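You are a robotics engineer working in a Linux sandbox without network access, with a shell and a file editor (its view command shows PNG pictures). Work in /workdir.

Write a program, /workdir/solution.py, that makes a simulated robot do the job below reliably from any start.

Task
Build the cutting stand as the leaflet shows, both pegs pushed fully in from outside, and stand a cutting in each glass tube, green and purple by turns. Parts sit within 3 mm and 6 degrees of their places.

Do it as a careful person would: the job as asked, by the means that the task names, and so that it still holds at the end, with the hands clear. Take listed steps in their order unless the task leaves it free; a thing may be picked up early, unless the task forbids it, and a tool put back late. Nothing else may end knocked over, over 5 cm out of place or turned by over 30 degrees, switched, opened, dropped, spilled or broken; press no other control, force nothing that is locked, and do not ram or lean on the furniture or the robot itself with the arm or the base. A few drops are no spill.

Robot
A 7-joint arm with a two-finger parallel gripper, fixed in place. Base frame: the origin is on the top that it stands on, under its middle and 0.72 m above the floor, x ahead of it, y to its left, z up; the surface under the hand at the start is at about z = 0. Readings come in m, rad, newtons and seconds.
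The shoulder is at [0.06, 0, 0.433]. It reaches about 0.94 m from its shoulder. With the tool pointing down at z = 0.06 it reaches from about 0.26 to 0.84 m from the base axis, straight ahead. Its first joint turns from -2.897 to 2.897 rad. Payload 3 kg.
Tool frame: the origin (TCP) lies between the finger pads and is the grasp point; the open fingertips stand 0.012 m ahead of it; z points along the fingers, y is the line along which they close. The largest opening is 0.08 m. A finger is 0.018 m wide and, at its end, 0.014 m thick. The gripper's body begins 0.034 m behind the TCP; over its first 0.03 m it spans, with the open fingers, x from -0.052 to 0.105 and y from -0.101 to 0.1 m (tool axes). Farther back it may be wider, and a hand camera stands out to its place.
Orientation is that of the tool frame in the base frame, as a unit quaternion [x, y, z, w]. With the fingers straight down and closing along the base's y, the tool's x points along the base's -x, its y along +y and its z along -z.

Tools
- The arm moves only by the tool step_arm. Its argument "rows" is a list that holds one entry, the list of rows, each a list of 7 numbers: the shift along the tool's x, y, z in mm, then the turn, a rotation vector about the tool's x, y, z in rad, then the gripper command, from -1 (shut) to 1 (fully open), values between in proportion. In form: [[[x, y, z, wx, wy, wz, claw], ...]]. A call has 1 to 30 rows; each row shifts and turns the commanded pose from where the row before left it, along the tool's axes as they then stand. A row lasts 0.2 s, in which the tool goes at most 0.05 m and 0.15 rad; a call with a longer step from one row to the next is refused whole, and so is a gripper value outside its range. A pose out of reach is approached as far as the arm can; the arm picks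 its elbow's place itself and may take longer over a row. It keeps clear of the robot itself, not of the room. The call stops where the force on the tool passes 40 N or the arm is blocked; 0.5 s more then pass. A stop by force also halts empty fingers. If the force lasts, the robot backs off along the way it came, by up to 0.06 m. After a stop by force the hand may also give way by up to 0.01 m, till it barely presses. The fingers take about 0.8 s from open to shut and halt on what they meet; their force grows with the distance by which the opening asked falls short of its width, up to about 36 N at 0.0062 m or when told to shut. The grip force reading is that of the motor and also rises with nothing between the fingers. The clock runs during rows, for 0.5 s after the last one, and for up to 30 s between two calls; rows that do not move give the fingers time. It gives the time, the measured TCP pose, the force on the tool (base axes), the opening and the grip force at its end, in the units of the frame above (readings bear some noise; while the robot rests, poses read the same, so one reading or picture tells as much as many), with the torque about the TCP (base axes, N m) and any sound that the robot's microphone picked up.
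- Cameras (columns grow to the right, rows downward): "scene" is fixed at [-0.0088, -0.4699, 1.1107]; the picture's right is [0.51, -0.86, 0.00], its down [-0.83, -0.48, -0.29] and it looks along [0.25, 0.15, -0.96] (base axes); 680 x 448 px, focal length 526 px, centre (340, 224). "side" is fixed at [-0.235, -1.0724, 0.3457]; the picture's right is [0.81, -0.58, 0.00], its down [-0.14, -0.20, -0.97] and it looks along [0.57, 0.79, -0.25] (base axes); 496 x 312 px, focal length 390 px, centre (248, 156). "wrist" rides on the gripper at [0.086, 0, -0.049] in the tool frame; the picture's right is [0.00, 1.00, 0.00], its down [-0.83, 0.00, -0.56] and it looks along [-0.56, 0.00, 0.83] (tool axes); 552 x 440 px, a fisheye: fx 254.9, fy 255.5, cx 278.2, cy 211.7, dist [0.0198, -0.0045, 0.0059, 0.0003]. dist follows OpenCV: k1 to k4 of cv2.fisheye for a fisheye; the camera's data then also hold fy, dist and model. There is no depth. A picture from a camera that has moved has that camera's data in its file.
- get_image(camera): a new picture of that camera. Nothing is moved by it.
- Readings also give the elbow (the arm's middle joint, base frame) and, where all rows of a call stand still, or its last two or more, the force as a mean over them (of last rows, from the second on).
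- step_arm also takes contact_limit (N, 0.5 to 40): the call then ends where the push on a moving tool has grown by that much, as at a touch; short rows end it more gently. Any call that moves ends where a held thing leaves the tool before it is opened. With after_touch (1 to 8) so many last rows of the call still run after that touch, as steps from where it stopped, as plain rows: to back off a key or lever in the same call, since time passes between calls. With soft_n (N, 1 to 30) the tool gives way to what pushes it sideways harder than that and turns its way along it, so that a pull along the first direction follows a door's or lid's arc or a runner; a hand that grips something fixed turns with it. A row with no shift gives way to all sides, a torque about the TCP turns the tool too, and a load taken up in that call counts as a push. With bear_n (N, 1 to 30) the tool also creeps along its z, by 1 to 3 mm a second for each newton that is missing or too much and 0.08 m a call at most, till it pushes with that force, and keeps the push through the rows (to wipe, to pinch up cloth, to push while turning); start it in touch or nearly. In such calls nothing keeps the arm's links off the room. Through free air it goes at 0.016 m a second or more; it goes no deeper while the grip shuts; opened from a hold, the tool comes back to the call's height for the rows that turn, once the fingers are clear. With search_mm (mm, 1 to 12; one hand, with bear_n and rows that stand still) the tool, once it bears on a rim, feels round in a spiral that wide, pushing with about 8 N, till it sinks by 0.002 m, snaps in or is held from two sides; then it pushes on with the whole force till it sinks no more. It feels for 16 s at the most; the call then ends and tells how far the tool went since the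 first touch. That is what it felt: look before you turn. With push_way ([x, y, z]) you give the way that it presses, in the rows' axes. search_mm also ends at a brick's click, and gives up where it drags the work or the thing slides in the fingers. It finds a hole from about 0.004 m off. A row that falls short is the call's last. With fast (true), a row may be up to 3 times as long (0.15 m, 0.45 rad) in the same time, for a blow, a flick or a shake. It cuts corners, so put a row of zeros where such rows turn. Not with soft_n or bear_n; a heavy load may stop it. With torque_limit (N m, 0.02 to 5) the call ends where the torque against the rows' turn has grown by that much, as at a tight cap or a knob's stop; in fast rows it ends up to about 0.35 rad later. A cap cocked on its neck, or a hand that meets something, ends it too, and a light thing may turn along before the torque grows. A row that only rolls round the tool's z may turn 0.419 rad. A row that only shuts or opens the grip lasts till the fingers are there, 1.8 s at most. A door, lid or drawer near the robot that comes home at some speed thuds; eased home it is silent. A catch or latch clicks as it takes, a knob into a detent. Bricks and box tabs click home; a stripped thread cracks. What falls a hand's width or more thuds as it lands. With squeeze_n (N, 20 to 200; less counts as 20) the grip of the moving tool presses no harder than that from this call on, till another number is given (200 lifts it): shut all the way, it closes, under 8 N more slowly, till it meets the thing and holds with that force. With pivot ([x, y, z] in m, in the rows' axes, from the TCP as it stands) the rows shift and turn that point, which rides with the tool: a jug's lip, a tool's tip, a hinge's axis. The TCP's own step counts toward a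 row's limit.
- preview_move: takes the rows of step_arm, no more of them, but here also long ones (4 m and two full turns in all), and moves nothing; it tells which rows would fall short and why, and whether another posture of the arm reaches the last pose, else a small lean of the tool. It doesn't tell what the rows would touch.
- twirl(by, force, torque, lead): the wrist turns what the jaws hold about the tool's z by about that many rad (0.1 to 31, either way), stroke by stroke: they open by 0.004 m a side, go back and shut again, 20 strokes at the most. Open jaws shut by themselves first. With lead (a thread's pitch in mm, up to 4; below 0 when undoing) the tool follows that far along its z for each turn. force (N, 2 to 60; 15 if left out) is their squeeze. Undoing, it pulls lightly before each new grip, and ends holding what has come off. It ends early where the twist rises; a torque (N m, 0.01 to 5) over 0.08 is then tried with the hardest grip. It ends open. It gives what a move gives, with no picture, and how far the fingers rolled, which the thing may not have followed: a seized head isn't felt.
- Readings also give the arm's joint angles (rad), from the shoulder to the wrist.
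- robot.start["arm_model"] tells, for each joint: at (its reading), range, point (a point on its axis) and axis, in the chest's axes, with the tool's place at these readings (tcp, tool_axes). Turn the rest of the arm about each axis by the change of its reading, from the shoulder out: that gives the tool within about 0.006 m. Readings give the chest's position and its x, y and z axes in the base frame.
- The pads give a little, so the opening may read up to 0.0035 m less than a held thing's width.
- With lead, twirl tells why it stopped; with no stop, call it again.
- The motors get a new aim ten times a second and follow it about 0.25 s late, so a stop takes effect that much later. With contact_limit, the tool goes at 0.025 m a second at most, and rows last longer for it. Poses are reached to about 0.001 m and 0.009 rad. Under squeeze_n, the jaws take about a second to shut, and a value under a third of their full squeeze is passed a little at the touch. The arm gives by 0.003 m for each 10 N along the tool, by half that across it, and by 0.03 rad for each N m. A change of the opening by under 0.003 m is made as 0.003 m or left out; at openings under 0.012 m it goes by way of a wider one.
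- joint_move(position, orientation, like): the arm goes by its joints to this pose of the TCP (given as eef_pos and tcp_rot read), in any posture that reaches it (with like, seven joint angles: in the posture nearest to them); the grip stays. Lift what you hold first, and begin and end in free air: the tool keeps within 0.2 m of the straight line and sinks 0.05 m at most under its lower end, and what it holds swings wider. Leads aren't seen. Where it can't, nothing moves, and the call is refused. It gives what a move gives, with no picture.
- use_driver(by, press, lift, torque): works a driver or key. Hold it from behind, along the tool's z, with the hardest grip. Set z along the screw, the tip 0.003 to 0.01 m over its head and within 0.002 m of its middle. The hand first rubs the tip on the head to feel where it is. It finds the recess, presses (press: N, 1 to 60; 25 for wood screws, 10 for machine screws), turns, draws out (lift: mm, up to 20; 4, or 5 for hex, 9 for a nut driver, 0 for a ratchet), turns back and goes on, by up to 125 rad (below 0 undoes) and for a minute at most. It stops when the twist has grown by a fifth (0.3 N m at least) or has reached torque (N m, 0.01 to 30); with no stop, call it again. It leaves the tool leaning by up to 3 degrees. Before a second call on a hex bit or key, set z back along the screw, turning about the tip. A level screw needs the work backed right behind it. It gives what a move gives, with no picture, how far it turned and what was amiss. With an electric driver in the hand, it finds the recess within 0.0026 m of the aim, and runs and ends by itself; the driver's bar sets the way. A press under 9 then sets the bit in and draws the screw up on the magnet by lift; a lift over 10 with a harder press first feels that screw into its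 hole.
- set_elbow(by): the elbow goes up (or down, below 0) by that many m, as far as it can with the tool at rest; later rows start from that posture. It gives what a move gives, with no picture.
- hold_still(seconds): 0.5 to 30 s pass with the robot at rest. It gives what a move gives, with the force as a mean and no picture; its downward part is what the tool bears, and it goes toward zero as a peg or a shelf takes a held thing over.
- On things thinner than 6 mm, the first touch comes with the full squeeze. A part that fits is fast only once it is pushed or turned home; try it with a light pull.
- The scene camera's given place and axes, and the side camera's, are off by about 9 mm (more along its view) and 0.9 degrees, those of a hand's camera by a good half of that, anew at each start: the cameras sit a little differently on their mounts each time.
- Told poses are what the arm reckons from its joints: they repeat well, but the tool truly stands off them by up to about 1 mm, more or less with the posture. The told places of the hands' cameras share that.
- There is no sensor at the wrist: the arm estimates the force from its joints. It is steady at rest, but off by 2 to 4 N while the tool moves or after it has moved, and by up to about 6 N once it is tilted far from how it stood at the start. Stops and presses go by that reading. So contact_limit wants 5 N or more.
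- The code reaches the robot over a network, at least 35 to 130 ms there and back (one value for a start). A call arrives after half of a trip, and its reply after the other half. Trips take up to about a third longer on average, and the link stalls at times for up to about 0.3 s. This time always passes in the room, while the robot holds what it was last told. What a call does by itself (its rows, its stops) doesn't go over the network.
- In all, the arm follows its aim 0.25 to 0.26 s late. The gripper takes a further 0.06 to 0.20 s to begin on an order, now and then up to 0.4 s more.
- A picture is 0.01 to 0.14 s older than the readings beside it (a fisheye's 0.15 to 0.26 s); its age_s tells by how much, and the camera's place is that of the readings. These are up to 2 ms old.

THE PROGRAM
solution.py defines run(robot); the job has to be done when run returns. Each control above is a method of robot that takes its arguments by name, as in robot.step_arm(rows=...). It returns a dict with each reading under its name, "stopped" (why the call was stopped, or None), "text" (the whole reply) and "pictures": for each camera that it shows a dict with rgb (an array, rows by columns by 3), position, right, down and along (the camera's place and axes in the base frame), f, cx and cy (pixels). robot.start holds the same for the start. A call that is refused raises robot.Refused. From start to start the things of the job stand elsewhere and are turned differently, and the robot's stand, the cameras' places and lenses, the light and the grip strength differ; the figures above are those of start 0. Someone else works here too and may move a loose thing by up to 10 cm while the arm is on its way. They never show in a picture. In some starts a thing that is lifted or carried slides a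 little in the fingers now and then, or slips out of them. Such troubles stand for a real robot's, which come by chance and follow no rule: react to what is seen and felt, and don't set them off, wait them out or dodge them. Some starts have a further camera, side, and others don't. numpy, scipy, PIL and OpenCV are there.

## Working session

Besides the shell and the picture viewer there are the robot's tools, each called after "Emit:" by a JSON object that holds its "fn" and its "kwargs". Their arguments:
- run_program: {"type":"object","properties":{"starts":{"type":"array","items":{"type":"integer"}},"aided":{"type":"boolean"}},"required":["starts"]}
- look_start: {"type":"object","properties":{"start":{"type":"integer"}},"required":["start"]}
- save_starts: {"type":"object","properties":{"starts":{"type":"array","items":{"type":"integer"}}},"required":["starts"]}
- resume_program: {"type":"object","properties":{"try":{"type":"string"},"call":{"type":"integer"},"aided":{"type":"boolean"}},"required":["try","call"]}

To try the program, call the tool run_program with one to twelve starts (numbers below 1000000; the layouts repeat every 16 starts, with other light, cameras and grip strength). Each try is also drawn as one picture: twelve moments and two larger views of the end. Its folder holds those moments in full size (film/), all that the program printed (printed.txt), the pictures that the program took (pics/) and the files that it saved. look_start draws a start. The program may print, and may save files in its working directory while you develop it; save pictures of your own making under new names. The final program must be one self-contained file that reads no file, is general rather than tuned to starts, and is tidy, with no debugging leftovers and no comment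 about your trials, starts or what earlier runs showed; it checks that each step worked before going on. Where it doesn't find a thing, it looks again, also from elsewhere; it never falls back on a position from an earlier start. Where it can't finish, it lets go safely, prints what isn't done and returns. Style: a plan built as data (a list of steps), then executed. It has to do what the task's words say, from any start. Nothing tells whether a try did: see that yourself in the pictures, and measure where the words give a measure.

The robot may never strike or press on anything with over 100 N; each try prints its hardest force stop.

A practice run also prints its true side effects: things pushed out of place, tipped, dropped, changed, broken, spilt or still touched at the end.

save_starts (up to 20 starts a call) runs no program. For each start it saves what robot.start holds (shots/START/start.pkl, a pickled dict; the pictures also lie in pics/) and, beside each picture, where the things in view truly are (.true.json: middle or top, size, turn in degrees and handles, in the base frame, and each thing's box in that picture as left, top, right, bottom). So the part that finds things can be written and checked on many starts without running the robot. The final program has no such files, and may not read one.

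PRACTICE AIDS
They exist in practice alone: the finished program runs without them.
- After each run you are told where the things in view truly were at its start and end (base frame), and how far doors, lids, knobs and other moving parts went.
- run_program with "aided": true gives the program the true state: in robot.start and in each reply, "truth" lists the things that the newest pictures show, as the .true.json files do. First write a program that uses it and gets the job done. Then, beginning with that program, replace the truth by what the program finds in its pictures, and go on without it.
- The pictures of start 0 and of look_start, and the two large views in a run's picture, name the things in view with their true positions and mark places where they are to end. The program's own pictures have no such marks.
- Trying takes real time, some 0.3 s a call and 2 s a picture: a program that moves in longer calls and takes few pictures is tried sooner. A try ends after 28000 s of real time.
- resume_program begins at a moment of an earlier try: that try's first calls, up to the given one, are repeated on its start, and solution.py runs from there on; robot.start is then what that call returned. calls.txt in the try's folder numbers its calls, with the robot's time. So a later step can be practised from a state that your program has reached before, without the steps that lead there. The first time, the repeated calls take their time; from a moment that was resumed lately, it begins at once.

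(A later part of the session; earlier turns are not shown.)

```bash
cd /workdir && cat src/55_plan* src/40_arm*
```

```text
# ---------------------------------------------------------------- ways to take a part and to put it

Take = collections.namedtuple("Take", "part grip approach lift q cost")
Put = collections.namedtuple("Put", "goal way retreat q cost")
Slide = collections.namedtuple("Slide", "grip goal q cost")
Seat = collections.namedtuple("Seat", "goals way")      # goals(grip) gives the part's poses and their costs
# How near to the robot and to tall things the stand and the tray may be left, and how far they may be slid and turned.
LEEWAY = {"base": (0.105, 0.05, (0.02, 0.042, 0.065, 0.09), 36), "tray": (0.078, 0.0, (0.02, 0.042), 24)}
BOARD_MIDDLE = spot(0, 65, 0)


def shifted(T, shifts):
    return [moved(T, shift) for shift in shifts]


class Planner:
    """Finds how a part can be taken from where it is and put at a seat, with the bench as it stands."""

    def __init__(self, bench, part, grazing=False):
        """With grazing, the hand may just touch the table, the board and the leaflet."""
        self.bench, self.part = bench, part
        self.room = bench.room([part])
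        if grazing:
            self.room.least[np.isin(self.room.kinds, ("table", "board", "leaflet"))] = -0.3 * MM
        self.outside = bench.room([part] + bench.group(bench.base) + [bench.board] * (part.kind == "tube"))
        self.brush = (4 if part.kind == "cutting" else 1) * MM      # how far the part's blocks may be cut into

    def hand_tightness(self, tools, options):
        """For tool poses, each with its grip, how tight it is for the open hand, and how far from upright."""
        cost = np.where(spare_reach(tools) > 0, 0.6 * np.arccos(-tools[:, 2, 2].clip(-1, 1)) ** 2, np.inf)
        openings = np.array([grip.opening for grip in options])
        for opening in np.unique(openings):
            some = (openings == opening) & np.isfinite(cost)
            cost[some] += self.room.tightness(tools[some], hand_shape(opening))
        return cost

    def lifts(self):
        """Ways, as shifts, by which the part itself gets free: straight up, or a little up, aside and up."""
        T, shape = self.part.at(), self.part.shape
        resting = self.room.gaps(T[None], shape)[0].clip(None, 0) - 1.5 * self.brush

        def rise(shift, heights, clear):
            return next((shift + h * EZ for h in heights if self.room.gap(moved(T, shift + h * EZ)[None], shape)[0] > clear),
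                        shift + heights[-1] * EZ)

        free = rise(0 * EZ, (0.012, 0.026, 0.048), 0.003)
        ways = [[free]] + [[free, free + far * heading(yaw_of(T) + angle * DEG)]
                           for far in (0.03, 0.06, 0.11) for angle in range(0, 360, 45)]
        found = []
        for way in ways:
            way = way + [rise(way[-1], (0.05, 0.075, 0.1, 0.13), SWING_MARGIN)]
            poses = line_up(shifted(T, [0 * EZ] + way), 0.006)
            cost = self.room.tightness(poses, shape, resting).max() + self.room.tightness(poses[-1:], shape)[0]
            found.append((cost + (len(way) > 2) * (1 + 5 * np.linalg.norm(way[1][:2])), way))
        return sorted((entry for entry in found if np.isfinite(entry[0])), key=lambda entry: entry[0])

    def ways_out(self, tool, hand, T, more=()):
        """The ways, as shifts, by which the open hand gets clear of the part at T, each with its cost."""
        own, back = Room([Body("own", self.part.shape, T)]), -tool[:3, 2]
        if self.part.kind == "cutting" and T[2, 2] > 0.7:       # a rising hand would lift it by its leaves
            level = unit(back * [1, 1, 0])
            ways = [[0.06 * level], [0.045 * level, 0.045 * level + 0.06 * back], [0.045 * level, 0.045 * level + 0.07 * EZ]]
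        else:
            ways = [[0.06 * back], [0.06 * EZ], [0.025 * back, 0.025 * back + 0.06 * EZ]]
        for way in (*ways, *more):
            poses = line_up(shifted(tool, [0 * EZ] + way), 0.006)
            cost, gaps = self.room.tightness(poses, hand)[2:].max(), own.gap(poses, hand)
            if np.isfinite(cost) and gaps.min() > min(gaps[0], 0) - self.brush and self.room.gap(poses[-1:], hand)[0] > 0.005:
                yield cost, way

    def take(self, grip, lifts):
        """How to come at the part with a grip and to lift it; None where that can't be done."""
        tool, hand = self.part.at() @ grip.T, hand_shape(grip.opening)
        for extra, lift in lifts:
            tight = self.room.tightness(line_up(shifted(tool, [0 * EZ] + lift), 0.008), hand_shape(grip.width))
            if np.isfinite(tight.max()):
                for cost, way in self.ways_out(tool, hand, self.part.at(), [lift]):
                    effort, q = self.room.posture_path(shifted(tool, way[::-1] + [0 * EZ] + lift), [(hand, np.eye(4))])
                    if q is not None:
                        return Take(self.part, grip, way[::-1], lift, q[0], extra + tight[2:].max() + cost + effort)
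                return None
        return None

    def put(self, grip, goal, way):
        """How to bring the part to a goal along a way of shifts, and to leave it there; None where that can't be done."""
        tool, shape = goal @ grip.T, self.part.shape
        loads = [(hand_shape(grip.width), np.eye(4)), (shape, inv(grip.T))]
        poses = line_up(shifted(tool, way + [0 * EZ]), 0.008)
        resting = self.outside.gaps(goal[None], shape)[0].clip(0) - 2 * MM
        tight = self.room.tightness(poses, loads[0][0]).max() + self.outside.tightness(poses @ loads[1][1], shape, resting).max()
        if np.isfinite(tight):
            for cost, retreat in self.ways_out(tool, hand_shape(grip.opening), goal):
                effort, q = self.room.posture_path(shifted(tool, way + [0 * EZ] + retreat), loads)
                return None if q is None else Put(goal, way, retreat, q[0], tight + cost + effort)
        return None

    def goals(self, options, seat):
        """Every pair of a grip and a goal at which the hand has room, as (cost, index of the grip, goal)."""
        entries = [(cost, index, goal) for index, grip in enumerate(options) for goal, cost in zip(*seat.goals(grip))]
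        costs, indices, goals = (np.array(column) for column in zip(*entries))
        tools = goals @ np.array([grip.T for grip in options])[indices]
        costs = costs + self.hand_tightness(tools, [options[index] for index in indices])
        return [entry for entry in zip(costs, indices, goals) if np.isfinite(entry[0])]

    def best_put(self, options, seat):
        """The best of these grips for putting the part at a seat, and how to do it; (None, None) if none will do."""
        grip, best = None, None
        for cost, index, goal in sorted(self.goals(options, seat), key=lambda entry: entry[0]):
            if best and cost > best.cost - 0.1:
                break
            put = self.put(options[index], goal, seat.way)
            if put and (not best or cost + put.cost < best.cost):
                grip, best = options[index], put._replace(cost=cost + put.cost)
        return grip, best

    def best_take(self, options, seat):
        """The best way to take the part such that it can then be put at the seat; None if there is none."""
        tools, lifts, own = self.part.at() @ np.array([grip.T for grip in options]), self.lifts(), Room([self.part])
        costs = np.array([grip.cost for grip in options]) + self.hand_tightness(tools, options)
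        for failed in self.bench.tried:
            costs += 2 * np.exp(-np.linalg.norm((tools - failed)[:, :3] * [2, 2, 2, 40], axis=(1, 2)))
        order = [index for index in np.argsort(costs)[:np.isfinite(costs).sum()]
                 if own.gap(tools[index, None], hand_shape(options[index].opening))[0] > MM - self.brush]
        takes, puts, best, tried = {}, {}, None, 0
        for batch in np.array_split(order, len(order) // 120 + 1) if order and lifts else ():
            if best:
                break
            pairs = [(costs[batch[k]] + cost, batch[k], goal) for cost, k, goal in self.goals([options[i] for i in batch], seat)]
            for cost, index, goal in sorted(pairs, key=lambda entry: entry[0]):
                if best and (cost > best.cost - 0.5 or tried > 60):
                    break
                key = np.round(goal @ options[index].T, 3).tobytes()
                if takes.get(index, True) is None or puts.get(key, True) is None:
                    continue
                tried += bool(best)
                if index not in takes:
                    takes[index] = self.take(options[index], lifts)
                if takes[index] and key not in puts:
                    puts[key] = self.put(options[index], goal, seat.way)
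                if takes[index] and puts[key] and (not best or cost + takes[index].cost + puts[key].cost < best.cost):
                    best = takes[index]._replace(cost=cost + takes[index].cost + puts[key].cost)
        return best

    def slide(self, options, goal):
        """The best way to slide the part over the table to a goal with one of these grips; None if there is none."""
        group, found = self.bench.group(self.part), []
        room, riders = self.bench.room(group), Room(group[1:] + [self.bench.table])
        for grip in options:
            hand, (start, end) = hand_shape(grip.opening), np.array([self.part.at(), goal]) @ grip.T
            corners = [moved(start, 0.06 * EZ), start, end, moved(end, 0.06 * EZ)]
            cost = grip.cost + room.tightness(line_up(corners), hand).max() + riders.tightness(start[None], hand)[0]
            effort, q = room.posture_path(corners, [(hand, np.eye(4))]) if np.isfinite(cost) else (np.inf, None)
            if q is not None:
                found.append(Slide(grip, goal, q[0], cost + effort))
        return min(found, key=lambda slide: slide.cost, default=None)

    def free_slide(self, goals):
        """The slide to the first of these goals that the part gets to without running into anything; or None."""
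        room = self.bench.room(self.bench.group(self.part) + [self.bench.table])
        for goal in goals:
            gaps = room.gap(line_up([self.part.T, goal], 0.005, 0.03), self.part.shape)
            slide = gaps.min() >= min(gaps[0], 0.01) and gaps[-1] > 0.01 and self.slide(grips(self.part.kind), goal)
            if slide:
                return slide
        return None

    def elbow_room(self, origin, points):
        """A short slide that gives these points of the part (mm) more room; None if they have enough."""
        bench, T, (from_robot, from_others, reaches, turn) = self.bench, self.part.T, LEEWAY[self.part.kind]
        goals = np.array([T] + [moved(origin @ turned(yaw * DEG), far * heading(way * DEG))
                                for far in reaches for way in range(0, 360, 30) for yaw in steps(turn, 6)])
        places = (np.array([[x, y, 0, 1000] for x, y in points]) * MM @ goals.transpose(0, 2, 1))[..., :3] * [1, 1, 0] + 0.09 * EZ
        tall = [body for body in bench.bodies if body.kind in ("tube", "leaflet", "cutting")]
        robot, others = (ball_gaps(places, np.zeros(len(points)), Room(bodies).blocks).min(2) for bodies in ([bench.mounting], tall))
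        if robot[0].min() > from_robot and others[0].min() >= from_others:
            return None
        cost = (((from_robot + 0.045 - robot).clip(0) / 0.03) ** 2 + ((0.08 - others).clip(0) / 0.03) ** 2).sum(1)
        cost += (((np.linalg.norm(places, axis=-1) - 0.67).clip(0) / 0.04) ** 2).sum(1)
        cost += np.linalg.norm((goals - T)[:, :3] * [0.5, 0.5, 0, 8], axis=(1, 2))
        return self.free_slide(goals[np.argsort(cost)[:(cost < cost[0] - 1).sum()]])

    def way_back(self, origin):
        """A slide that takes the board back to its first pose, or else nearer to it; None if it is near enough."""
        def strayed(T):
            return np.linalg.norm(gap(origin @ BOARD_MIDDLE, T @ BOARD_MIDDLE) / np.array([0.03, 18 * DEG]))

        now = strayed(self.part.T)
        goals = [origin @ BOARD_MIDDLE @ pose(far * heading(way * DEG), yaw * DEG * EZ) @ inv(BOARD_MIDDLE)
                 for far in (0, 0.012, 0.024, 0.04, 0.06) for way in range(0, 360, 30 if far else 360) for yaw in steps(60, 7.5)]
        return None if now < 1 else self.free_slide(sorted((T for T in goals if strayed(T) < now - 0.4), key=strayed))

    def parking(self, shunned=()):
        """A seat on a free part of the table, unlike the shunned poses, or for a tube in its rack."""
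        bench, part = self.bench, self.part
        if part.kind == "tube":
            holes = [bench.board.T @ spot(x, 0, SHEET + 1, yaw) for x in RACK_HOLES for yaw in range(0, 360, 30)]
            return Seat(lambda grip: (holes, np.zeros(len(holes))), [0.125 * EZ])
        row = np.linspace(bench.tray.T[:3, 3], bench.board.T[:3, 3], 16)
        spots = (row[:, None] + np.outer(steps(0.24, 0.04), bench.board.T[:3, 1])).reshape(-1, 3) * [1, 1, 0]
        free = ball_gaps(spots[:, None] + 0.03 * EZ, np.zeros(1), bench.room([part, bench.table]).blocks).min((1, 2))
        cost = ((np.linalg.norm(spots, axis=1) - 0.52) / 0.15) ** 2 + ((0.17 - free).clip(0) / 0.03) ** 2
        up = part.at()[2, :3]
        if part.kind != "cutting":
            ups = [np.round(up / np.abs(up).max() / 1.999)]
        else:
            ups = np.array([unit(up * [1, 1, 0])] if abs(up[2]) < 0.7 else [EX, -EX, EY, -EY]) + 0.08 * EZ
        goals, costs = [], []
        for up, index, yaw in itertools.product(ups, np.argsort(cost)[:4], np.arange(12) * 30 * DEG):
            T = turned(yaw) @ inv(frame((0, 0, 0), up, np.roll(up, 1)))
            middles, axes, half = placed(T[None], part.shape)
            lowest = (middles[:, 2] - (np.abs(axes[:, 2]) * half).sum(1)).min()
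            for drop in np.array([1.2, 7, 14, 24]) * MM:
                goals.append(moved(T, spots[index] - middles[0] * [1, 1, 0] + (drop - lowest) * EZ))
                costs.append(cost[index] - 30 * lowest + 300 * drop + (part.kind == "cutting") * (1 + T[:3, 2] @ unit(spots[index])))
        for T in shunned:
            costs = costs + 4 * np.exp(-np.linalg.norm((goals - T)[:, :2] * [1.5, 1.5, 1.5, 8], axis=(1, 2)))
        return Seat(lambda grip: (goals, costs), [0.06 * EZ])


# ---------------------------------------------------------------- driving the arm

WIDEST = 0.08
ROW_TIME = 0.2


class Arm:
    """The robot's controls, in terms of poses in the base frame."""

    def __init__(self, robot):
        self.robot = robot
        self.mishaps = (Trouble, robot.Refused, ValueError, LookupError)       # what may end a step early
        self.hand = Body("hand", None)
        self.mounts = collections.defaultdict(Mount)
        self._note(robot.start)
        self.aim = self.T       # the commanded pose, from which the next rows go on
        self.opening = min(self.width, WIDEST)
        self.first = {name: self._view(name, picture) for name, picture in robot.start["pictures"].items()}
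        self.at_rest = True

    @property
    def T(self):
        return self.hand.T

    def _note(self, reply):
        self.hand.T = pose(reply["eef_pos"])
        self.hand.T[:3, :3] = Rotation.from_quat(reply["tcp_rot"]).as_matrix()
        self.q, self.stopped = np.array(reply["joint angles"], float), reply.get("stopped")
        self.width, self.squeeze = reply["width"], reply["grasp_force"]
        self.force = np.array(reply["force"], float)  # dev
        self.hand.shape = hand_shape(round(self.width, 3))
        self.at_rest = False

    def _view(self, camera, picture):
        return View(picture, self.mounts[camera], self.T, round(self.width, 3))

    def _send(self, moves, **options):
        claw = float(np.clip(2 * self.opening / WIDEST - 1, -1, 1))
        rows = [[float(v) for v in move * [1e3, 1e3, 1e3, 1, 1, 1]] + [claw] for move in moves]
        self._note(self.robot.step_arm(rows=[rows], **options))

    def _arrived(self, aim):
        """Notes the commanded pose, unless the tool has stayed far from it."""
        distance, angle = gap(self.T, aim)
        near = distance < 0.005 and angle < 0.04
        self.aim = aim if near else self.T
        return near

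    def glide(self, corners, speed=0.06, touch=None, rest=False, **options):
        """Goes straight from pose to pose; touch (N) ends it at a contact. Tells whether it got there."""
        way = [self.aim] + list(corners)
        poses = line_up(way, speed * ROW_TIME, 0.06)
        moves = [twist(move) for move in inv(poses[:-1]) @ poses[1:]] + [np.zeros(6)] * (2 if rest else 0)
        if touch:
            options["contact_limit"] = touch
        for some in np.array_split(np.array(moves), -(-len(moves) // 30)):
            self._send(some, **options)
            if self.stopped:
                poses = line_up(way, 0.0003, 0.003)
                self._arrived(poses[np.argmin(((poses - self.T)[:, :3] ** 2 @ [0.01, 0.01, 0.01, 1]).sum(1))])
                return False
        self.at_rest = rest
        return self._arrived(way[-1])

    def land(self, T, tip, axis, tolerances):
        """Goes to T, and comes at it anew along an axis till a tip is as near to its place as the tolerances ask.

        tip is in the tool's axes; each tolerance is a direction, divided by the miss that is allowed along it.
        """
        way = [T]
        for _ in range(8):
            self.aim = blend(self.aim, self.T, 0.4)
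            if not self.glide(way, touch=10, rest=True):
                return False
            note("      land", (carry(self.T, tip) - carry(T, tip)) @ tolerances.T)  # dev
            if np.linalg.norm(tolerances @ (carry(self.T, tip) - carry(T, tip))) < 1:
                break
            way = [moved(T, 0.002 * axis), T]
        return True

    def feel(self, way):
        """Presses the held thing along a way and feels round for a hole, till it sinks no more."""
        self._send(np.zeros((2, 6)), bear_n=8, search_mm=4, push_way=(way @ self.T[:3, :3]).tolist())
        self.aim = self.T

    def wipe(self, stroke):
        """Goes along a stroke with the fingertips bearing lightly on what is under them."""
        count = int(np.linalg.norm(stroke) / 0.003) + 1
        move = np.append(stroke @ self.T[:3, :3] / count, np.zeros(3))
        self._send([0 * move] * 4 + [move] * count, bear_n=5)
        self.aim = self.T

    def jaws(self, opening, squeeze=None):
        self.opening = min(opening, WIDEST)
        self._send(np.zeros((3, 6)), **({"squeeze_n": squeeze} if squeeze else {}))
        self.at_rest = True

    def swing(self, q):
        """Goes by its joints to this posture, in halves if the robot won't do it at once. Tells whether it got there."""
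        T = forward(q)[0]
        try:
            self._note(self.robot.joint_move(position=T[:3, 3].tolist(), like=q.tolist(),
                                             orientation=Rotation.from_matrix(T[:3, :3]).as_quat().tolist()))
        except self.robot.Refused:
            return np.abs(q - self.q).max() > 0.6 and self.swing((self.q + q) / 2) and self.swing(q)
        self._arrived(T)
        return not self.stopped

    def look(self, camera="wrist"):
        if not self.at_rest:
            self._send(np.zeros((1, 6)))
            self.at_rest = True
        view = self._view(camera, self.robot.get_image(camera=camera)["pictures"][camera])
        self.hand.T = view.tool
        return view
```

```bash
cd /workdir && cat src/70_bench* devtail.py
```

```text
# ---------------------------------------------------------------- what stands where

FLAT = spread([8, 8, 0.8], [0.25, 0.25, 4])     # a thing that lies on the table, its place roughly known
MOUNT_SPREAD = spread([5, 5, 9], 0.8)
GOOD_MATCH = 0.74
CUTTINGS = {"green": 3, "purple": 2}
BOARD_AREA = ((-190, 190), (-40, 300), 20)      # mm; where the cuttings are looked for first
# The ways in which a kind of part may rest on a level surface.
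RESTS = {"end": [spot(0, 0, TENON), spot(0, 0, 5.9) @ pose(turn=np.pi / 2 * EY)], "rail": [spot(0, 0, RAIL_THICK / 2)],
         "peg": [spot(0, 0, 6.9)], "tube": [np.eye(4), spot(0, 0, TUBE_RADIUS) @ pose(turn=np.pi / 2 * EY)]}


def in_axes(T, wide):
    """A spread, as seen from the axes T."""
    return np.sqrt(wide.reshape(2, 3) ** 2 @ T[:3, :3] ** 2).ravel()


def middle_of(body):
    return placed(body.at()[None], body.shape)[0].mean(0)


class Bench:
    """The things on the table as far as they are known, and ways to look at them and to get about among them."""

    def __init__(self, arm):
        self.arm = arm
        self.table, self.mounting = Body("table", table_shape()), Body("mounting", mounting_shape())
        self.bodies = [self.table, self.mounting]
        self.board, self.tray = Body("board", board_shape()), Body("tray", tray_shape())
        self.base, self.leaflet = Body("base", base_shape()), Body("leaflet", leaflet_shape())
        self.parts = [Body("lower rail", rail_shape(40.6), spot(0, 0, 20), self.tray, "rail"),
                      Body("top rail", rail_shape(28.8), spot(0, 87, 20), self.tray, "rail")]
        self.parts += [Body("end", end_shape(), spot(x, -90, 26, 90), self.tray) for x in (5, 85)]
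        self.parts += [Body("peg", peg_shape(), spot(x, -92.5, 15, 90), self.tray) for x in (-112, -67)]
        self.parts += [Body("tube", tube_shape(), spot(x, 0, SHEET), self.board) for x in RACK_HOLES]
        self.counter = Body("counter", counter_shape(), parent=self.board)
        self.rests = {self.board: np.eye(4), self.tray: np.eye(4), self.base: spot(0, 0, BASE_TOP), self.leaflet: LEAFLET_LEAN}
        self.sightings = []
        self.tried = []         # poses of the tool at which taking a part has failed
        self.haunts = {}        # for each lost thing, a block round the place where it may be

    def group(self, body):
        """A body with all that ride on it."""
        return [body] + [b for b in self.parts if b is not body and body in b.chain()]

    def held(self):
        return [body for body in self.bodies if body.parent is self.arm.hand]

    def room(self, without=()):
        return Room([body for body in self.bodies if body.parent is not self.arm.hand and body not in without])

    def loads(self):
        return [(self.arm.hand.shape, np.eye(4))] + [(body.shape, body.T) for body in self.held()]

    def air(self):
        """The room for quick moves: it also spares the places where lost things may be."""
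        return Room([body for body in self.bodies if body.parent is not self.arm.hand] + list(self.haunts.values()))

    def go(self, q):
        """Takes the arm to a posture through free air."""
        arm, barred = self.arm, []
        for _ in range(6):
            route = self.air().route(arm.q, q, self.loads(), barred)
            if route is None:
                break
            for stop, straight in route:
                start = arm.q
                if not (arm.glide([forward(stop)[0]], touch=12) if straight else arm.swing(stop)):
                    break
            else:
                return
            if arm.stopped and self.held() and arm.width < arm.opening + 0.0007:
                raise Trouble("the part in the hand was lost on the way")
            if arm.stopped:
                arm.glide([forward((arm.q + start) / 2)[0]], touch=15)
                raise Trouble("the arm met something on its way")
            barred.append(np.array([start, stop]))
        raise Trouble("no free way for the arm")

    def vantage(self, points, distance, taken=(), floor=0.0, steep=1.0, facing=None, stem=None):
        """A posture from which the hand's camera sees these points, from another side than the views taken.

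        floor is the tool's least height; facing is the normal of a plane that shouldn't be seen edge-on; stem is the
        direction of a line that is best seen square-on.
        """
        centre, lens = points.mean(0), self.arm.first["wrist"]
        sides = [EZ] + [np.cos(up * DEG) * heading(round_ * DEG) + np.sin(up * DEG) * EZ
                        for up in (75, 60, 45, 30) for round_ in range(0, 360, 30)]
        options = list(itertools.product(sides, (1, 0.75, 1.35), np.arange(8) * 45 * DEG))
        side, scale, roll = (np.array(column) for column in zip(*options))
        cameras = np.array([frame(centre + s * k * distance, -s, np.cross(s, EX + 0.01 * EY)) for s, k, _ in options])
        tools = cameras @ turned(roll) @ inv(CAMERA)
        cost = 2 * np.abs(np.log(scale)) + steep * np.arccos(side[:, 2]) ** 2
        if facing is not None:
            cost += 5 * (np.abs(side @ facing) < 0.24)
        for view in taken:
            cost += 3 * np.exp((side @ unit(view.eye - centre) - 1) / 0.12) + 0.3 * tools[:, :3, 0] @ view.tool[:3, 0]
        if stem is not None:
            cost += 4 * (side @ stem) ** 2
            for view in taken:
                cost += 4 * (unit(np.cross(side, stem)) @ unit(np.cross(view.eye - centre, stem))) ** 4
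        room, loads = self.air(), self.loads()
        able = np.nonzero((spare_reach(tools) > 0) & (tools[:, 2, 3] > floor))[0]
        able = able[room.load_gap(tools[able], loads) > SWING_MARGIN]
        least, best = np.inf, None
        for index in able[np.argsort(cost[able])][:260]:
            if cost[index] > least:
                break
            total = cost[index] + 6 * (1 - lens.imagined(tools[index]).shows(points, self.bodies).mean())
            if total < least:
                effort, path = room.posture_path([tools[index]], loads, self.arm.q)
                if total + 0.6 * effort < least:
                    least, best = total + 0.6 * effort, path[0]
        if best is None:
            raise Trouble("no place to look from")
        return best

    def look_at(self, points, *wishes, **more):
        self.go(self.vantage(points, *wishes, **more))
        return self.arm.look()

    @staticmethod
    def patch(T, x, y, z):
        """A grid of points in a body's axes, given by their ranges in mm."""
        return carry(T, np.array(list(itertools.product(np.linspace(*x, 5), np.linspace(*y, 4), [z]))) * MM)

    @staticmethod
    def outline(body):
        """Points on and just over a body."""
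        corners = np.array(list(itertools.product((-1, 1), repeat=3)))
        points = np.concatenate([block[:3] + corners * (block[3:] + MM) for block in body.shape.blocks])
        if body.kind == "cutting":
            points = np.concatenate([SPINE[::2], LEAVES[::4]])
        return carry(body.at(), points)

    # ------------------------------------------------------------ the first survey

    def spy(self, body, views, centre, reach, yaws, cell):
        """Looks for a large thing with its riders in each of the views, and notes where it shows in them."""
        members = [b for b in self.group(body) if b.kind not in ("peg", "tube", "cutting")]
        others = [b for b in self.bodies if b not in members]
        place, seen = body.T, False
        for view in views:
            best, sighting = GOOD_MATCH, None
            for T in [place] + [T for _, T in scan(members, [self.rests[body]], centre, reach, yaws, [view], cell, 3)]:
                if any(gap(T, b.T)[0] < 0.17 for b in (self.board, self.tray, self.base) if b in others):
                    continue
                body.T = T
                found = fit([view], [(body, T, spread(8, [1, 1, 4]))], others + members, (5, 3, 2))
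                match = pooled({member: found[member] for member in members})
                quality = match.share * match.count / (match.count + 0.04 * len(body.shape.points) + 1)
                if quality > best:
                    points = thinned(np.concatenate([view.edges(b, others + members)[:, 2] for b in members]), 16)
                    best, place = quality, self.levelled(body)
                    sighting = (view, body, carry(inv(body.T), points), view.project(points))
            if sighting:
                seen = True
                self.sightings.append(sighting)
        body.T = place
        return seen

    def levelled(self, body):
        """The pose in which a large thing would rest exactly."""
        T = turned(yaw_of(body.T)) @ self.rests[body]
        T[:2, 3] = body.T[:2, 3]
        return T

    def calibrate(self, views):
        """Sets the cameras' mounts and the large things' places so that they agree with the sightings and the views."""
        mounts = list(dict.fromkeys(view.mount for view, _, _, _ in self.sightings))
        large = {body: self.levelled(body) for body in self.rests}

        def misses(x):
            for mount, (shift, turn) in zip(mounts, x[3 * len(large):].reshape(-1, 2, 3) * MOUNT_SPREAD.reshape(2, 3)):
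                mount.T = pose(shift, turn)
            for (body, T), (dx, dy, yaw) in zip(large.items(), 0.03 * x.reshape(-1, 3)):
                body.T = turned(yaw) @ T
                body.T[:3, 3] = T[:3, 3] + [dx, dy, 0]
            return np.concatenate([(view.project(carry(body.T, points)) - pixels).ravel()
                                   for view, body, points, pixels in self.sightings] + [x])

        misses(least_squares(misses, np.zeros(3 * len(large) + 6 * len(mounts)), loss="soft_l1", max_nfev=40).x)
        free = [(b, self.levelled(b), spread(4, 1) if b is self.leaflet else FLAT) for b in large]
        return fit(views, free + [(mount, np.eye(4), MOUNT_SPREAD) for mount in mounts], self.bodies, (4, 3, 2, 2))

    def find_layout(self):
        """Finds the board, the tray, the base and the leaflet roughly, from high above."""
        arm, scene = self.arm, self.arm.first["scene"]
        middle = scene.on_level(scene.centre, 0)
        if arm.T[2, 3] < 0.35:
            arm.glide([moved(arm.T, (0.36 - arm.T[2, 3]) * EZ)], 0.1)
        ceiling = Body("unknown", Shape(opaque=False).solid([-2000, -2000, 0], [2000, 2000, 290]))
        ceiling.T = frame(SHOULDER * [1, 1, 0], EZ, middle - SHOULDER) @ spot(2130, 0, 0)
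        self.bodies.append(ceiling)
        places = [middle + 0.25 * heading(angle * DEG) * (angle > 0) for angle in (0, 360, 120, 240, 60, 180, 300)]
        views, taken = [scene], []
        for place in places:
            taken.append(self.look_at(self.patch(pose(place), (-200, 200), (-200, 200), 0), 0.52, taken[-1:], 0.33, 3))
            views = views[len(taken) > 1:] + [taken[-1], arm.look("scene")]
            for body in (self.board, self.tray, self.base):
                if body not in self.bodies and self.spy(body, views, middle, 0.65, np.arange(120) * 3 * DEG, 0.004):
                    self.bodies += self.group(body)
            if self.board in self.bodies and self.leaflet not in self.bodies:
                behind, yaws = carry(self.board.T, [-0.28, 0.25, 0]), yaw_of(self.board.T) + steps(24, 2) * DEG
                if self.spy(self.leaflet, views + taken[:-1], behind, 0.26, yaws, 0.004):
                    self.bodies.append(self.leaflet)
            missing = [body.name for body in self.rests if body not in self.bodies]
            if not missing:
                self.bodies[self.bodies.index(ceiling)] = self.counter
                return taken
            views = views[:1] if len(taken) == 1 else []
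        raise Trouble("not found: " + ", ".join(missing))

    def survey(self):
        """Measures where everything stands, and with that how the cameras truly sit."""
        views = self.find_layout()
        tour = [(self.tray, ((-130, 130), (-110, 110), 25), 0.27, 2), (self.base, ((-135, 135), (-40, 40), 1), 0.26, 1),
                (self.board, BOARD_AREA, 0.36, 4)]
        for body, area, distance, count in tour:
            taken, facing = [], body.T[:3, 1] if body is self.board else None
            for _ in range(count):
                taken.append(self.look_at(self.patch(body.T, *area), distance, taken, 0.2, 1, facing))
                self.spy(body, taken[-1:], body.T[:3, 3], 0.13, yaw_of(body.T) + steps(30, 1.5) * DEG, 0.002)
            views += taken
        self.calibrate(views + [self.arm.look("scene")])
        self.counter.ride(None)
        if self.base.T[:2, 0] @ self.base.T[:2, 3] < 0:
            self.base.T = self.base.T @ turned(np.pi)
        self.find_plants(views[-5:])

    def find_plants(self, views):
        """Finds the cuttings on and around the board, with further views if some don't show in these."""
        centre, racked = carry(self.board.T, [0, 0.13, 0.05]), [self.board.T @ spot(x, 115, SHEET) for x in RACK_HOLES]
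        for colour, count in CUTTINGS.items():
            found = find_cuttings(colour, views, self.bodies, centre, 0.42, racked)
            for _ in range(3):
                if len(found) < count:
                    views = views + [self.look_at(self.patch(self.board.T, *BOARD_AREA), 0.4, views, 0.24, 0.5, self.board.T[:3, 1])]
                    found = max(find_cuttings(colour, views, self.bodies, centre, 0.42, racked), found, key=len)
            for cutting in found[:count]:
                self.bodies.append(cutting)
                x, y, _ = carry(inv(self.board.T), middle_of(cutting))
                cutting.ride(self.board if max(abs(x), abs(y - 0.065)) < 0.13 else None)
            self.parts += found[:count] + [Body(f"{colour} cutting", cutting_shape(), self.board.T, None, "cutting", colour)
                                           for _ in range(count - len(found))]

    # ------------------------------------------------------------ things that have moved

    def suspect(self, body, stray):
        """Keeps quick moves away from where a thing may be: up to stray (mm) from its last place."""
        axes = turned(yaw_of(body.at()))
        points = carry(inv(axes), np.concatenate([self.outline(member) for member in self.group(body)])) / MM
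        self.haunts[body] = Body("haunt", Shape().solid(points.min(0) - [stray, stray, 500], points.max(0) + [stray, stray, 0]), axes)

    def lose(self, body):
        """Notes that a thing isn't where it was thought to be."""
        if body.parent not in (self.tray, self.board):
            body.ride(None)
        gone = self.group(body)
        self.bodies = [other for other in self.bodies if other not in gone]

    def twin(self, body):
        """Whether a body stands in the place of another one of its kind."""
        return any(other.kind == body.kind and other is not body and np.linalg.norm(middle_of(other) - middle_of(body)) < 0.012
                   for other in self.bodies)

    def spy_part(self, part, views, centre, reach):
        """Looks for a rigid part in the views; tells whether it was found. A tube may have dropped into a hole."""
        last, bodies, glass = part.T, self.bodies + [part], part.kind == "tube"
        rests = [moved(rest, level * MM * EZ) for rest in RESTS[part.kind] for level in (0, SHEET, 15, BASE_TOP)]
        yaws = np.arange(0, 360, 3 if part.kind == "rail" else 7.5) * DEG
        holes = [self.board.T @ spot(x, 0, SHEET) for x in RACK_HOLES] + [self.base.T @ spot(x, 0, -CUP_DEPTH) for x in HOLES]
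        best, place = GOOD_MATCH - 0.12, None
        for T in [last] + holes * glass + [T for _, T in scan([part], rests, centre, reach, yaws, views, reach / 90, 12)]:
            part.T = T
            match = fit(views, [(part, T, in_axes(T, spread([3, 3, 4], 5)))], bodies, (6, 4, 3, 2, 2))[part]
            quality = match.share * match.count / (match.count + 0.06 * len(part.shape.points) + 2)
            if glass:
                buried = ball_gaps(middle_of(part)[None, None], np.zeros(1), self.room().blocks).min() < 0.002
                quality += np.clip(3 * veil(part, views, bodies) - 0.2, -0.4, 0.2) - buried
            note("  candidate", part.name, round(quality, 2), match, show(part.T))  # dev
            if quality > best and not self.twin(part):
                best, place = quality, part.T
        part.T = last if place is None else place
        for T in holes[:len(RACK_HOLES)] * (glass and place is not None):
            if np.linalg.norm(middle_of(part) - carry(T, TUBE_LENGTH / 2 * MM * EZ)) < 0.012:
                part.parent, part.T = self.board, inv(self.board.T) @ T
        return place is not None

    def spy_cutting(self, cutting, views, centre, reach):
        """Looks for a cutting in the views; tells whether it was found."""
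        last = cutting.T
        for found in find_cuttings(cutting.colour, views, self.bodies, centre, reach + 0.09, [last]):
            cutting.T = found.T
            if not self.twin(cutting):
                return True
        cutting.T = last
        return False

    def locate(self, body):
        """Looks for a thing where it was last, and then farther and farther from there; tells whether it was found."""
        last = middle_of(body) * [1, 1, 0]
        areas = [(last, 0.15), (last, 0.3)] + [(last + 0.33 * heading(angle * DEG), 0.2) for angle in range(0, 360, 60)]
        for centre, reach in areas[:2] if body in self.rests else areas:
            views, area = [], self.patch(pose(centre), (-800 * reach, 800 * reach), (-800 * reach, 800 * reach), 20)
            with contextlib.suppress(Trouble):
                for _ in range(4 if body.kind == "cutting" else 2):
                    views.append(self.look_at(area, 0.14 + 0.8 * reach, views, 0.2))
            if len(views) < 2:
                continue
            if body in self.rests:
                found = self.spy(body, views, centre, reach, yaw_of(body.T) + steps(88, 2) * DEG, 0.003)
            else:
                found = (self.spy_cutting if body.kind == "cutting" else self.spy_part)(body, views, centre, reach)
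            note("search", body.name, found, show(body.T))  # dev
            if found:
                return True
        return False

    def moved_along(self, part):
        """Looks whether the tray or the board that a lost part was on has moved; if not, the part counts as loose."""
        carrier, place, last = part.parent, part.T, part.parent.T
        part.ride(None)
        self.suspect(carrier, 60)
        self.locate(carrier)
        del self.haunts[carrier]
        distance, angle = gap(last, carrier.T)
        if distance > 0.005 or angle > 2.5 * DEG:
            part.parent, part.T = carrier, place
        else:
            carrier.T = last
        return part.parent is not None

    def search(self, body):
        """Tries to find a lost thing again; tells whether it was found."""
        found = body.parent and self.moved_along(body) or self.locate(body)
        if found:
            self.haunts.pop(body, None)
            self.bodies += self.group(body)
        return found


# dev recorder
import pickle as _pickle, time as _time, traceback as _tb
np.set_printoptions(precision=2, suppress=True, linewidth=200)
_S = {'n': 0, 'bench': None, 't': 0}
import builtins as _bi, warnings as _w; _w.simplefilter("ignore", UserWarning)
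def _log(*a):
    with open('log.txt', 'a') as f: _bi.print(*a, file=f)
_OUT = []
def print(*a):
    _log('!!', *a); _OUT.append(' '.join(map(str, a)))
def show(T): return np.concatenate([T[:3, 3] * 1000, Rotation.from_matrix(T[:3, :3]).as_euler('xyz', degrees=True)]).round(2)
def _state(bench):
    every = list(dict.fromkeys(bench.bodies + bench.parts)); w = _S.get('worker')
    return dict(known=[b in bench.bodies for b in every], homes=[(every.index(b), T) for b, T in w.homes.items()], opening=bench.arm.opening,
                grip=None if w.grip is None else tuple(w.grip), anchor=w.anchor, way_out=w.way_out, step=_S.get('step'), aim=bench.arm.aim,
                bodies=[(b.name, b.kind, b.colour, b.at().copy(), b.T.copy(), b.parent.name if b.parent else None) for b in every],
                mounts={k: m.T.copy() for k, m in bench.arm.mounts.items()}, tool=bench.arm.T.copy())
def note(*a):
    _log(f'[{_S["n"]}]', *a)
    if _S['bench'] is not None:
        with open('notes.pkl', 'ab') as f: _pickle.dump((_S['n'], str(a[0]), _state(_S['bench'])), f)
_CAP = 14
def checkpoint(worker, step):
    if len(_OUT) > _CAP: raise RuntimeError('cap')
    _S['bench'] = worker.bench; _S['worker'] = worker; _S['step'] = [(i, j) for i, st in enumerate(PLAN) for j, x in enumerate(st) if x is step][0]
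    note('=== step', step[0], 't', _S['t'], 'cpu', round(_time.process_time()))
class _Rec:
    def __init__(s, r):
        s.r, s.start, s.Refused, s.f = r, r.start, r.Refused, open('rec.pkl', 'wb')
        _pickle.dump(('start', {}, dict(r.start)), s.f)
    def __getattr__(s, name):
        def call(**kw):
            _S['n'] += 1
            try:
                out = getattr(s.r, name)(**kw)
            except s.Refused as e:
                _pickle.dump((name, kw, str(e)), s.f); s.f.flush(); _log(f'  [{_S["n"]}] REFUSED {name}: {e}'); raise
            _pickle.dump((name, kw, dict(out)), s.f); s.f.flush()
            _S['t'] = out.get('time_s', _S['t'])
            if name != 'get_image' and out.get('stopped'): _log(f'  [{_S["n"]}] STOP {out["stopped"].replace("stopped in ", "").replace(": the force on the tool changed by as much as was asked; the commanded pose now lies on the row" + chr(39) + "s line, as far along as the tool got", " touch")} F={out.get("force")}')
            if name != 'get_image' and 'sound' in out.get('text', ''): _log(f'  [{_S["n"]}]', [l for l in out['text'].split('\n') if 'sound' in l])
            return out
        return call
_run = run
def run(robot):
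    t = _time.time()
    try:
        _run(_Rec(robot))
    except Exception:
        print(_tb.format_exc())
    _bi.print(len(_OUT), 'messages; last:', ' | '.join(x[-400:] if 'Traceback' in x else x[:90] for x in _OUT[-2:]), 'real', round(_time.time() - t))
```

```bash
cd /workdir && sed -n 345,412p runs/035_start11004/log.txt | cut -c1-170; cat t74.py | head -60
```

```text
[381]   short -1.8374674979743864
[384]     stand 0.6 378 False [347.17 330.52  21.72  -0.    -0.11  76.74] lean -0.0
[384]   sight tube Match(share=0.6909472337540459, count=23) [-0.1  -0.02 -0.09 -0.03 -0.17  0.  ]
[384] === step green cutting in tube 1 t 700.6 cpu 78
[384] take green cutting True (np.float64(5.3), array([   4.05,   -8.65,   90.35, -180.  ,   75.  ,  -64.9 ]))
[391] recognise green cutting Match(share=np.float64(0.8478260869565217), count=46) [ 1.04  2.86 -8.88  1.31 -2.56 24.08]
[391] take green cutting True (np.float64(4.4), array([   0.08,   -7.05,  101.68, -180.  ,   75.  ,  -89.37]))
[396] recognise green cutting Match(share=np.float64(0.8913043478260869), count=46) [-0.91  0.63 -0.25  0.01  0.34  0.88]
[399] width 0.0035 squeeze 12.9 off [ 0.22 -0.28 -0.46  0.02  0.01  0.12]
[405]     held 0.86 43 [-2.88 -0.01 -0.    0.11 -0.04  0.3 ]
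[405]     stand 0.0 0 False [347.17 330.52  21.72  -0.    -0.11  76.74] lean 0.0
[406]   gate 83.30337230571453 tip 0 [0. 0. 0.]
[407]       land [-0.02  0.01]
[408]     held 0.88 42 [-2.86  0.06 -0.16  0.16 -0.03  0.4 ]
[408]     stand 0.98 2 False [347.99 330.93  21.33   0.02   0.03  76.61] lean -0.0
[408]   before [-1.05  0.99  0.56]
  [409] STOP row 3 touch F=[3.8, 0.4, 2.8]
[411]     held 0.84 43 [-3.02 -0.01  0.39  0.37 -0.01  0.37]
[411]     stand 0.8 41 False [347.43 331.03  21.24   0.03   0.01  76.86] lean -0.0
[411]   inside [-0.44  1.11 -7.47]
[411]   gate 83.30337230571453 tip 0 [0. 0. 0.]
[412]       land [0.25 0.06]
[413]     held 0.84 43 [-3.15  0.08 -0.02  1.11 -0.06  0.59]
[413]     stand 1.0 2 False [347.72 331.98  21.43  -0.     0.03  76.87] lean -0.0
[413]   before [-0.46 -0.   -0.1 ]
  [414] STOP row 3 touch F=[1.3, 1.1, -0.2]
[416]     held 0.86 43 [-3.19 -0.    0.09  0.27 -0.03  0.34]
[416]     stand 0.72 43 True [348.69 330.72  21.08   0.06   0.04  77.54] lean -0.0
[416]   inside [ 0.61  0.17 -7.02]
[416]   gate 83.30337230571453 tip 0 [-2.21  2.03  0.  ]
[417]       land [0.01 0.12]
[418]     held 0.88 42 [-3.37  0.03 -0.46  0.29 -0.03  0.34]
[418]     stand 0.88 1 False [349.32 330.69  21.59   0.02   0.01  77.52] lean 0.0
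[418]   before [ 0.19  0.49 -0.78]
  [419] STOP row 3 touch F=[3.2, 1.2, 2.2]
[421]     held 0.84 43 [-1.39  0.08  0.53  0.55 -0.03  0.5 ]
[421]     stand 0.57 39 False [348.77 330.46  21.16  -0.01   0.05  77.59] lean 0.0
[421]   inside [-1.63  2.48 -9.86]
[421]   gate 83.30337230571453 tip 0 [ 0.37 -4.23  0.  ]
[422]       land [0.14 0.01]
[423]     held 0.84 43 [-3.6   0.    0.18  0.76 -0.02  0.51]
[423]     stand 0.91 3 True [348.06 331.76  21.92  -0.     0.01  77.09] lean -0.0
[423]   before [-0.35  0.17  1.65]
  [424] STOP row 3 touch F=[2.4, -0.9, 0.3]
[426]     held 0.84 43 [-1.56  0.05  0.73  0.73 -0.03  0.65]
[426]     stand 0.73 50 False [347.13 331.33  21.36   0.07   0.11  76.89] lean -0.0
[426]   inside [-0.08 -4.43 -9.56]
[426]   gate 83.30337230571453 tip 0 [3.16 4.12 0.  ]
[427]       land [-0.22 -0.19]
[428]     held 0.84 43 [-3.84 -0.02  0.11  0.55 -0.04  0.45]
[428]     stand 0.0 0 False [347.13 331.33  21.36   0.07   0.11  76.89] lean -0.0
[428]   before [-0.06 -0.22  2.51]
  [429] STOP row 3 touch F=[2.8, -0.1, 1.9]
[431]     held 0.84 43 [-2.31 -0.06  0.16 -0.24 -0.02  0.41]
[431]     stand 0.84 37 True [347.49 331.18  20.99   0.01   0.05  77.04] lean -0.0
[431]   inside [ 2.79  3.65 -8.5 ]
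[431]   gate 83.30337230571453 tip 0 [-5.91 -1.05  0.  ]
[432]       land [-0.18 -0.04]
[433]     held 0.81 43 [-0.14 -0.06  1.09 -0.39 -0.01  0.33]
[433]     stand 0.99 4 False [347.95 331.31  21.43   0.     0.03  76.77] lean 0.0
[433]   before [-0.42  1.3  -3.41]
  [434] STOP row 3 touch F=[3.3, -0.5, -0.3]
[436]     held 0.81 43 [-2.8   0.05  0.36  0.77 -0.02  0.69]
[436]     stand 0.69 45 False [347.32 331.1   21.27   0.03   0.02  76.65] lean -0.0
[436]   inside [-5.79 -0.38 -9.71]
!! green cutting in tube 1: the green cutting doesn't go in
[436] === step purple cutting in tube 2 t 772.6 cpu 83
[441]     held 0.79 43 [ 0.22 -0.11  0.88  1.26 -0.03  1.07]
from t24 import *
for run,n in (('035_start2018',713),('035_start12014',480),('031_start28',468),('030_start22',906),('030_start26',537),('031_start45',541)):
    w=bench_at(run,n); L,_=run_data(run); room=w.bench.room([w.part])
    T0=toolof(L[n-1][2]); T1=toolof(L[n+1][2]); tot=np.array(L[n+1][1]['rows'][0]).sum(0)[:3]
    print(run,n,'z',T0[2,3],T1[2,3],'goal',T0[2,3]-np.linalg.norm(tot)/1e3,'F',L[n-1][2]['force'],L[n+1][2]['force'],L[n+1][2]['stopped'][:90],'dt',L[n+1][2]['time_s']-L[n-1][2]['time_s'])
    for T in (T1,moved(T1,-0.008*EZ),moved(T0,-np.linalg.norm(tot)/1e3*EZ)):
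        g=room.gaps(T[None],hand_shape(0.004))[0]
        print('   ',{k:round(g[room.kinds==k].min()*1e3,1) for k in set(room.kinds) if g[room.kinds==k].min()<0.015})
```

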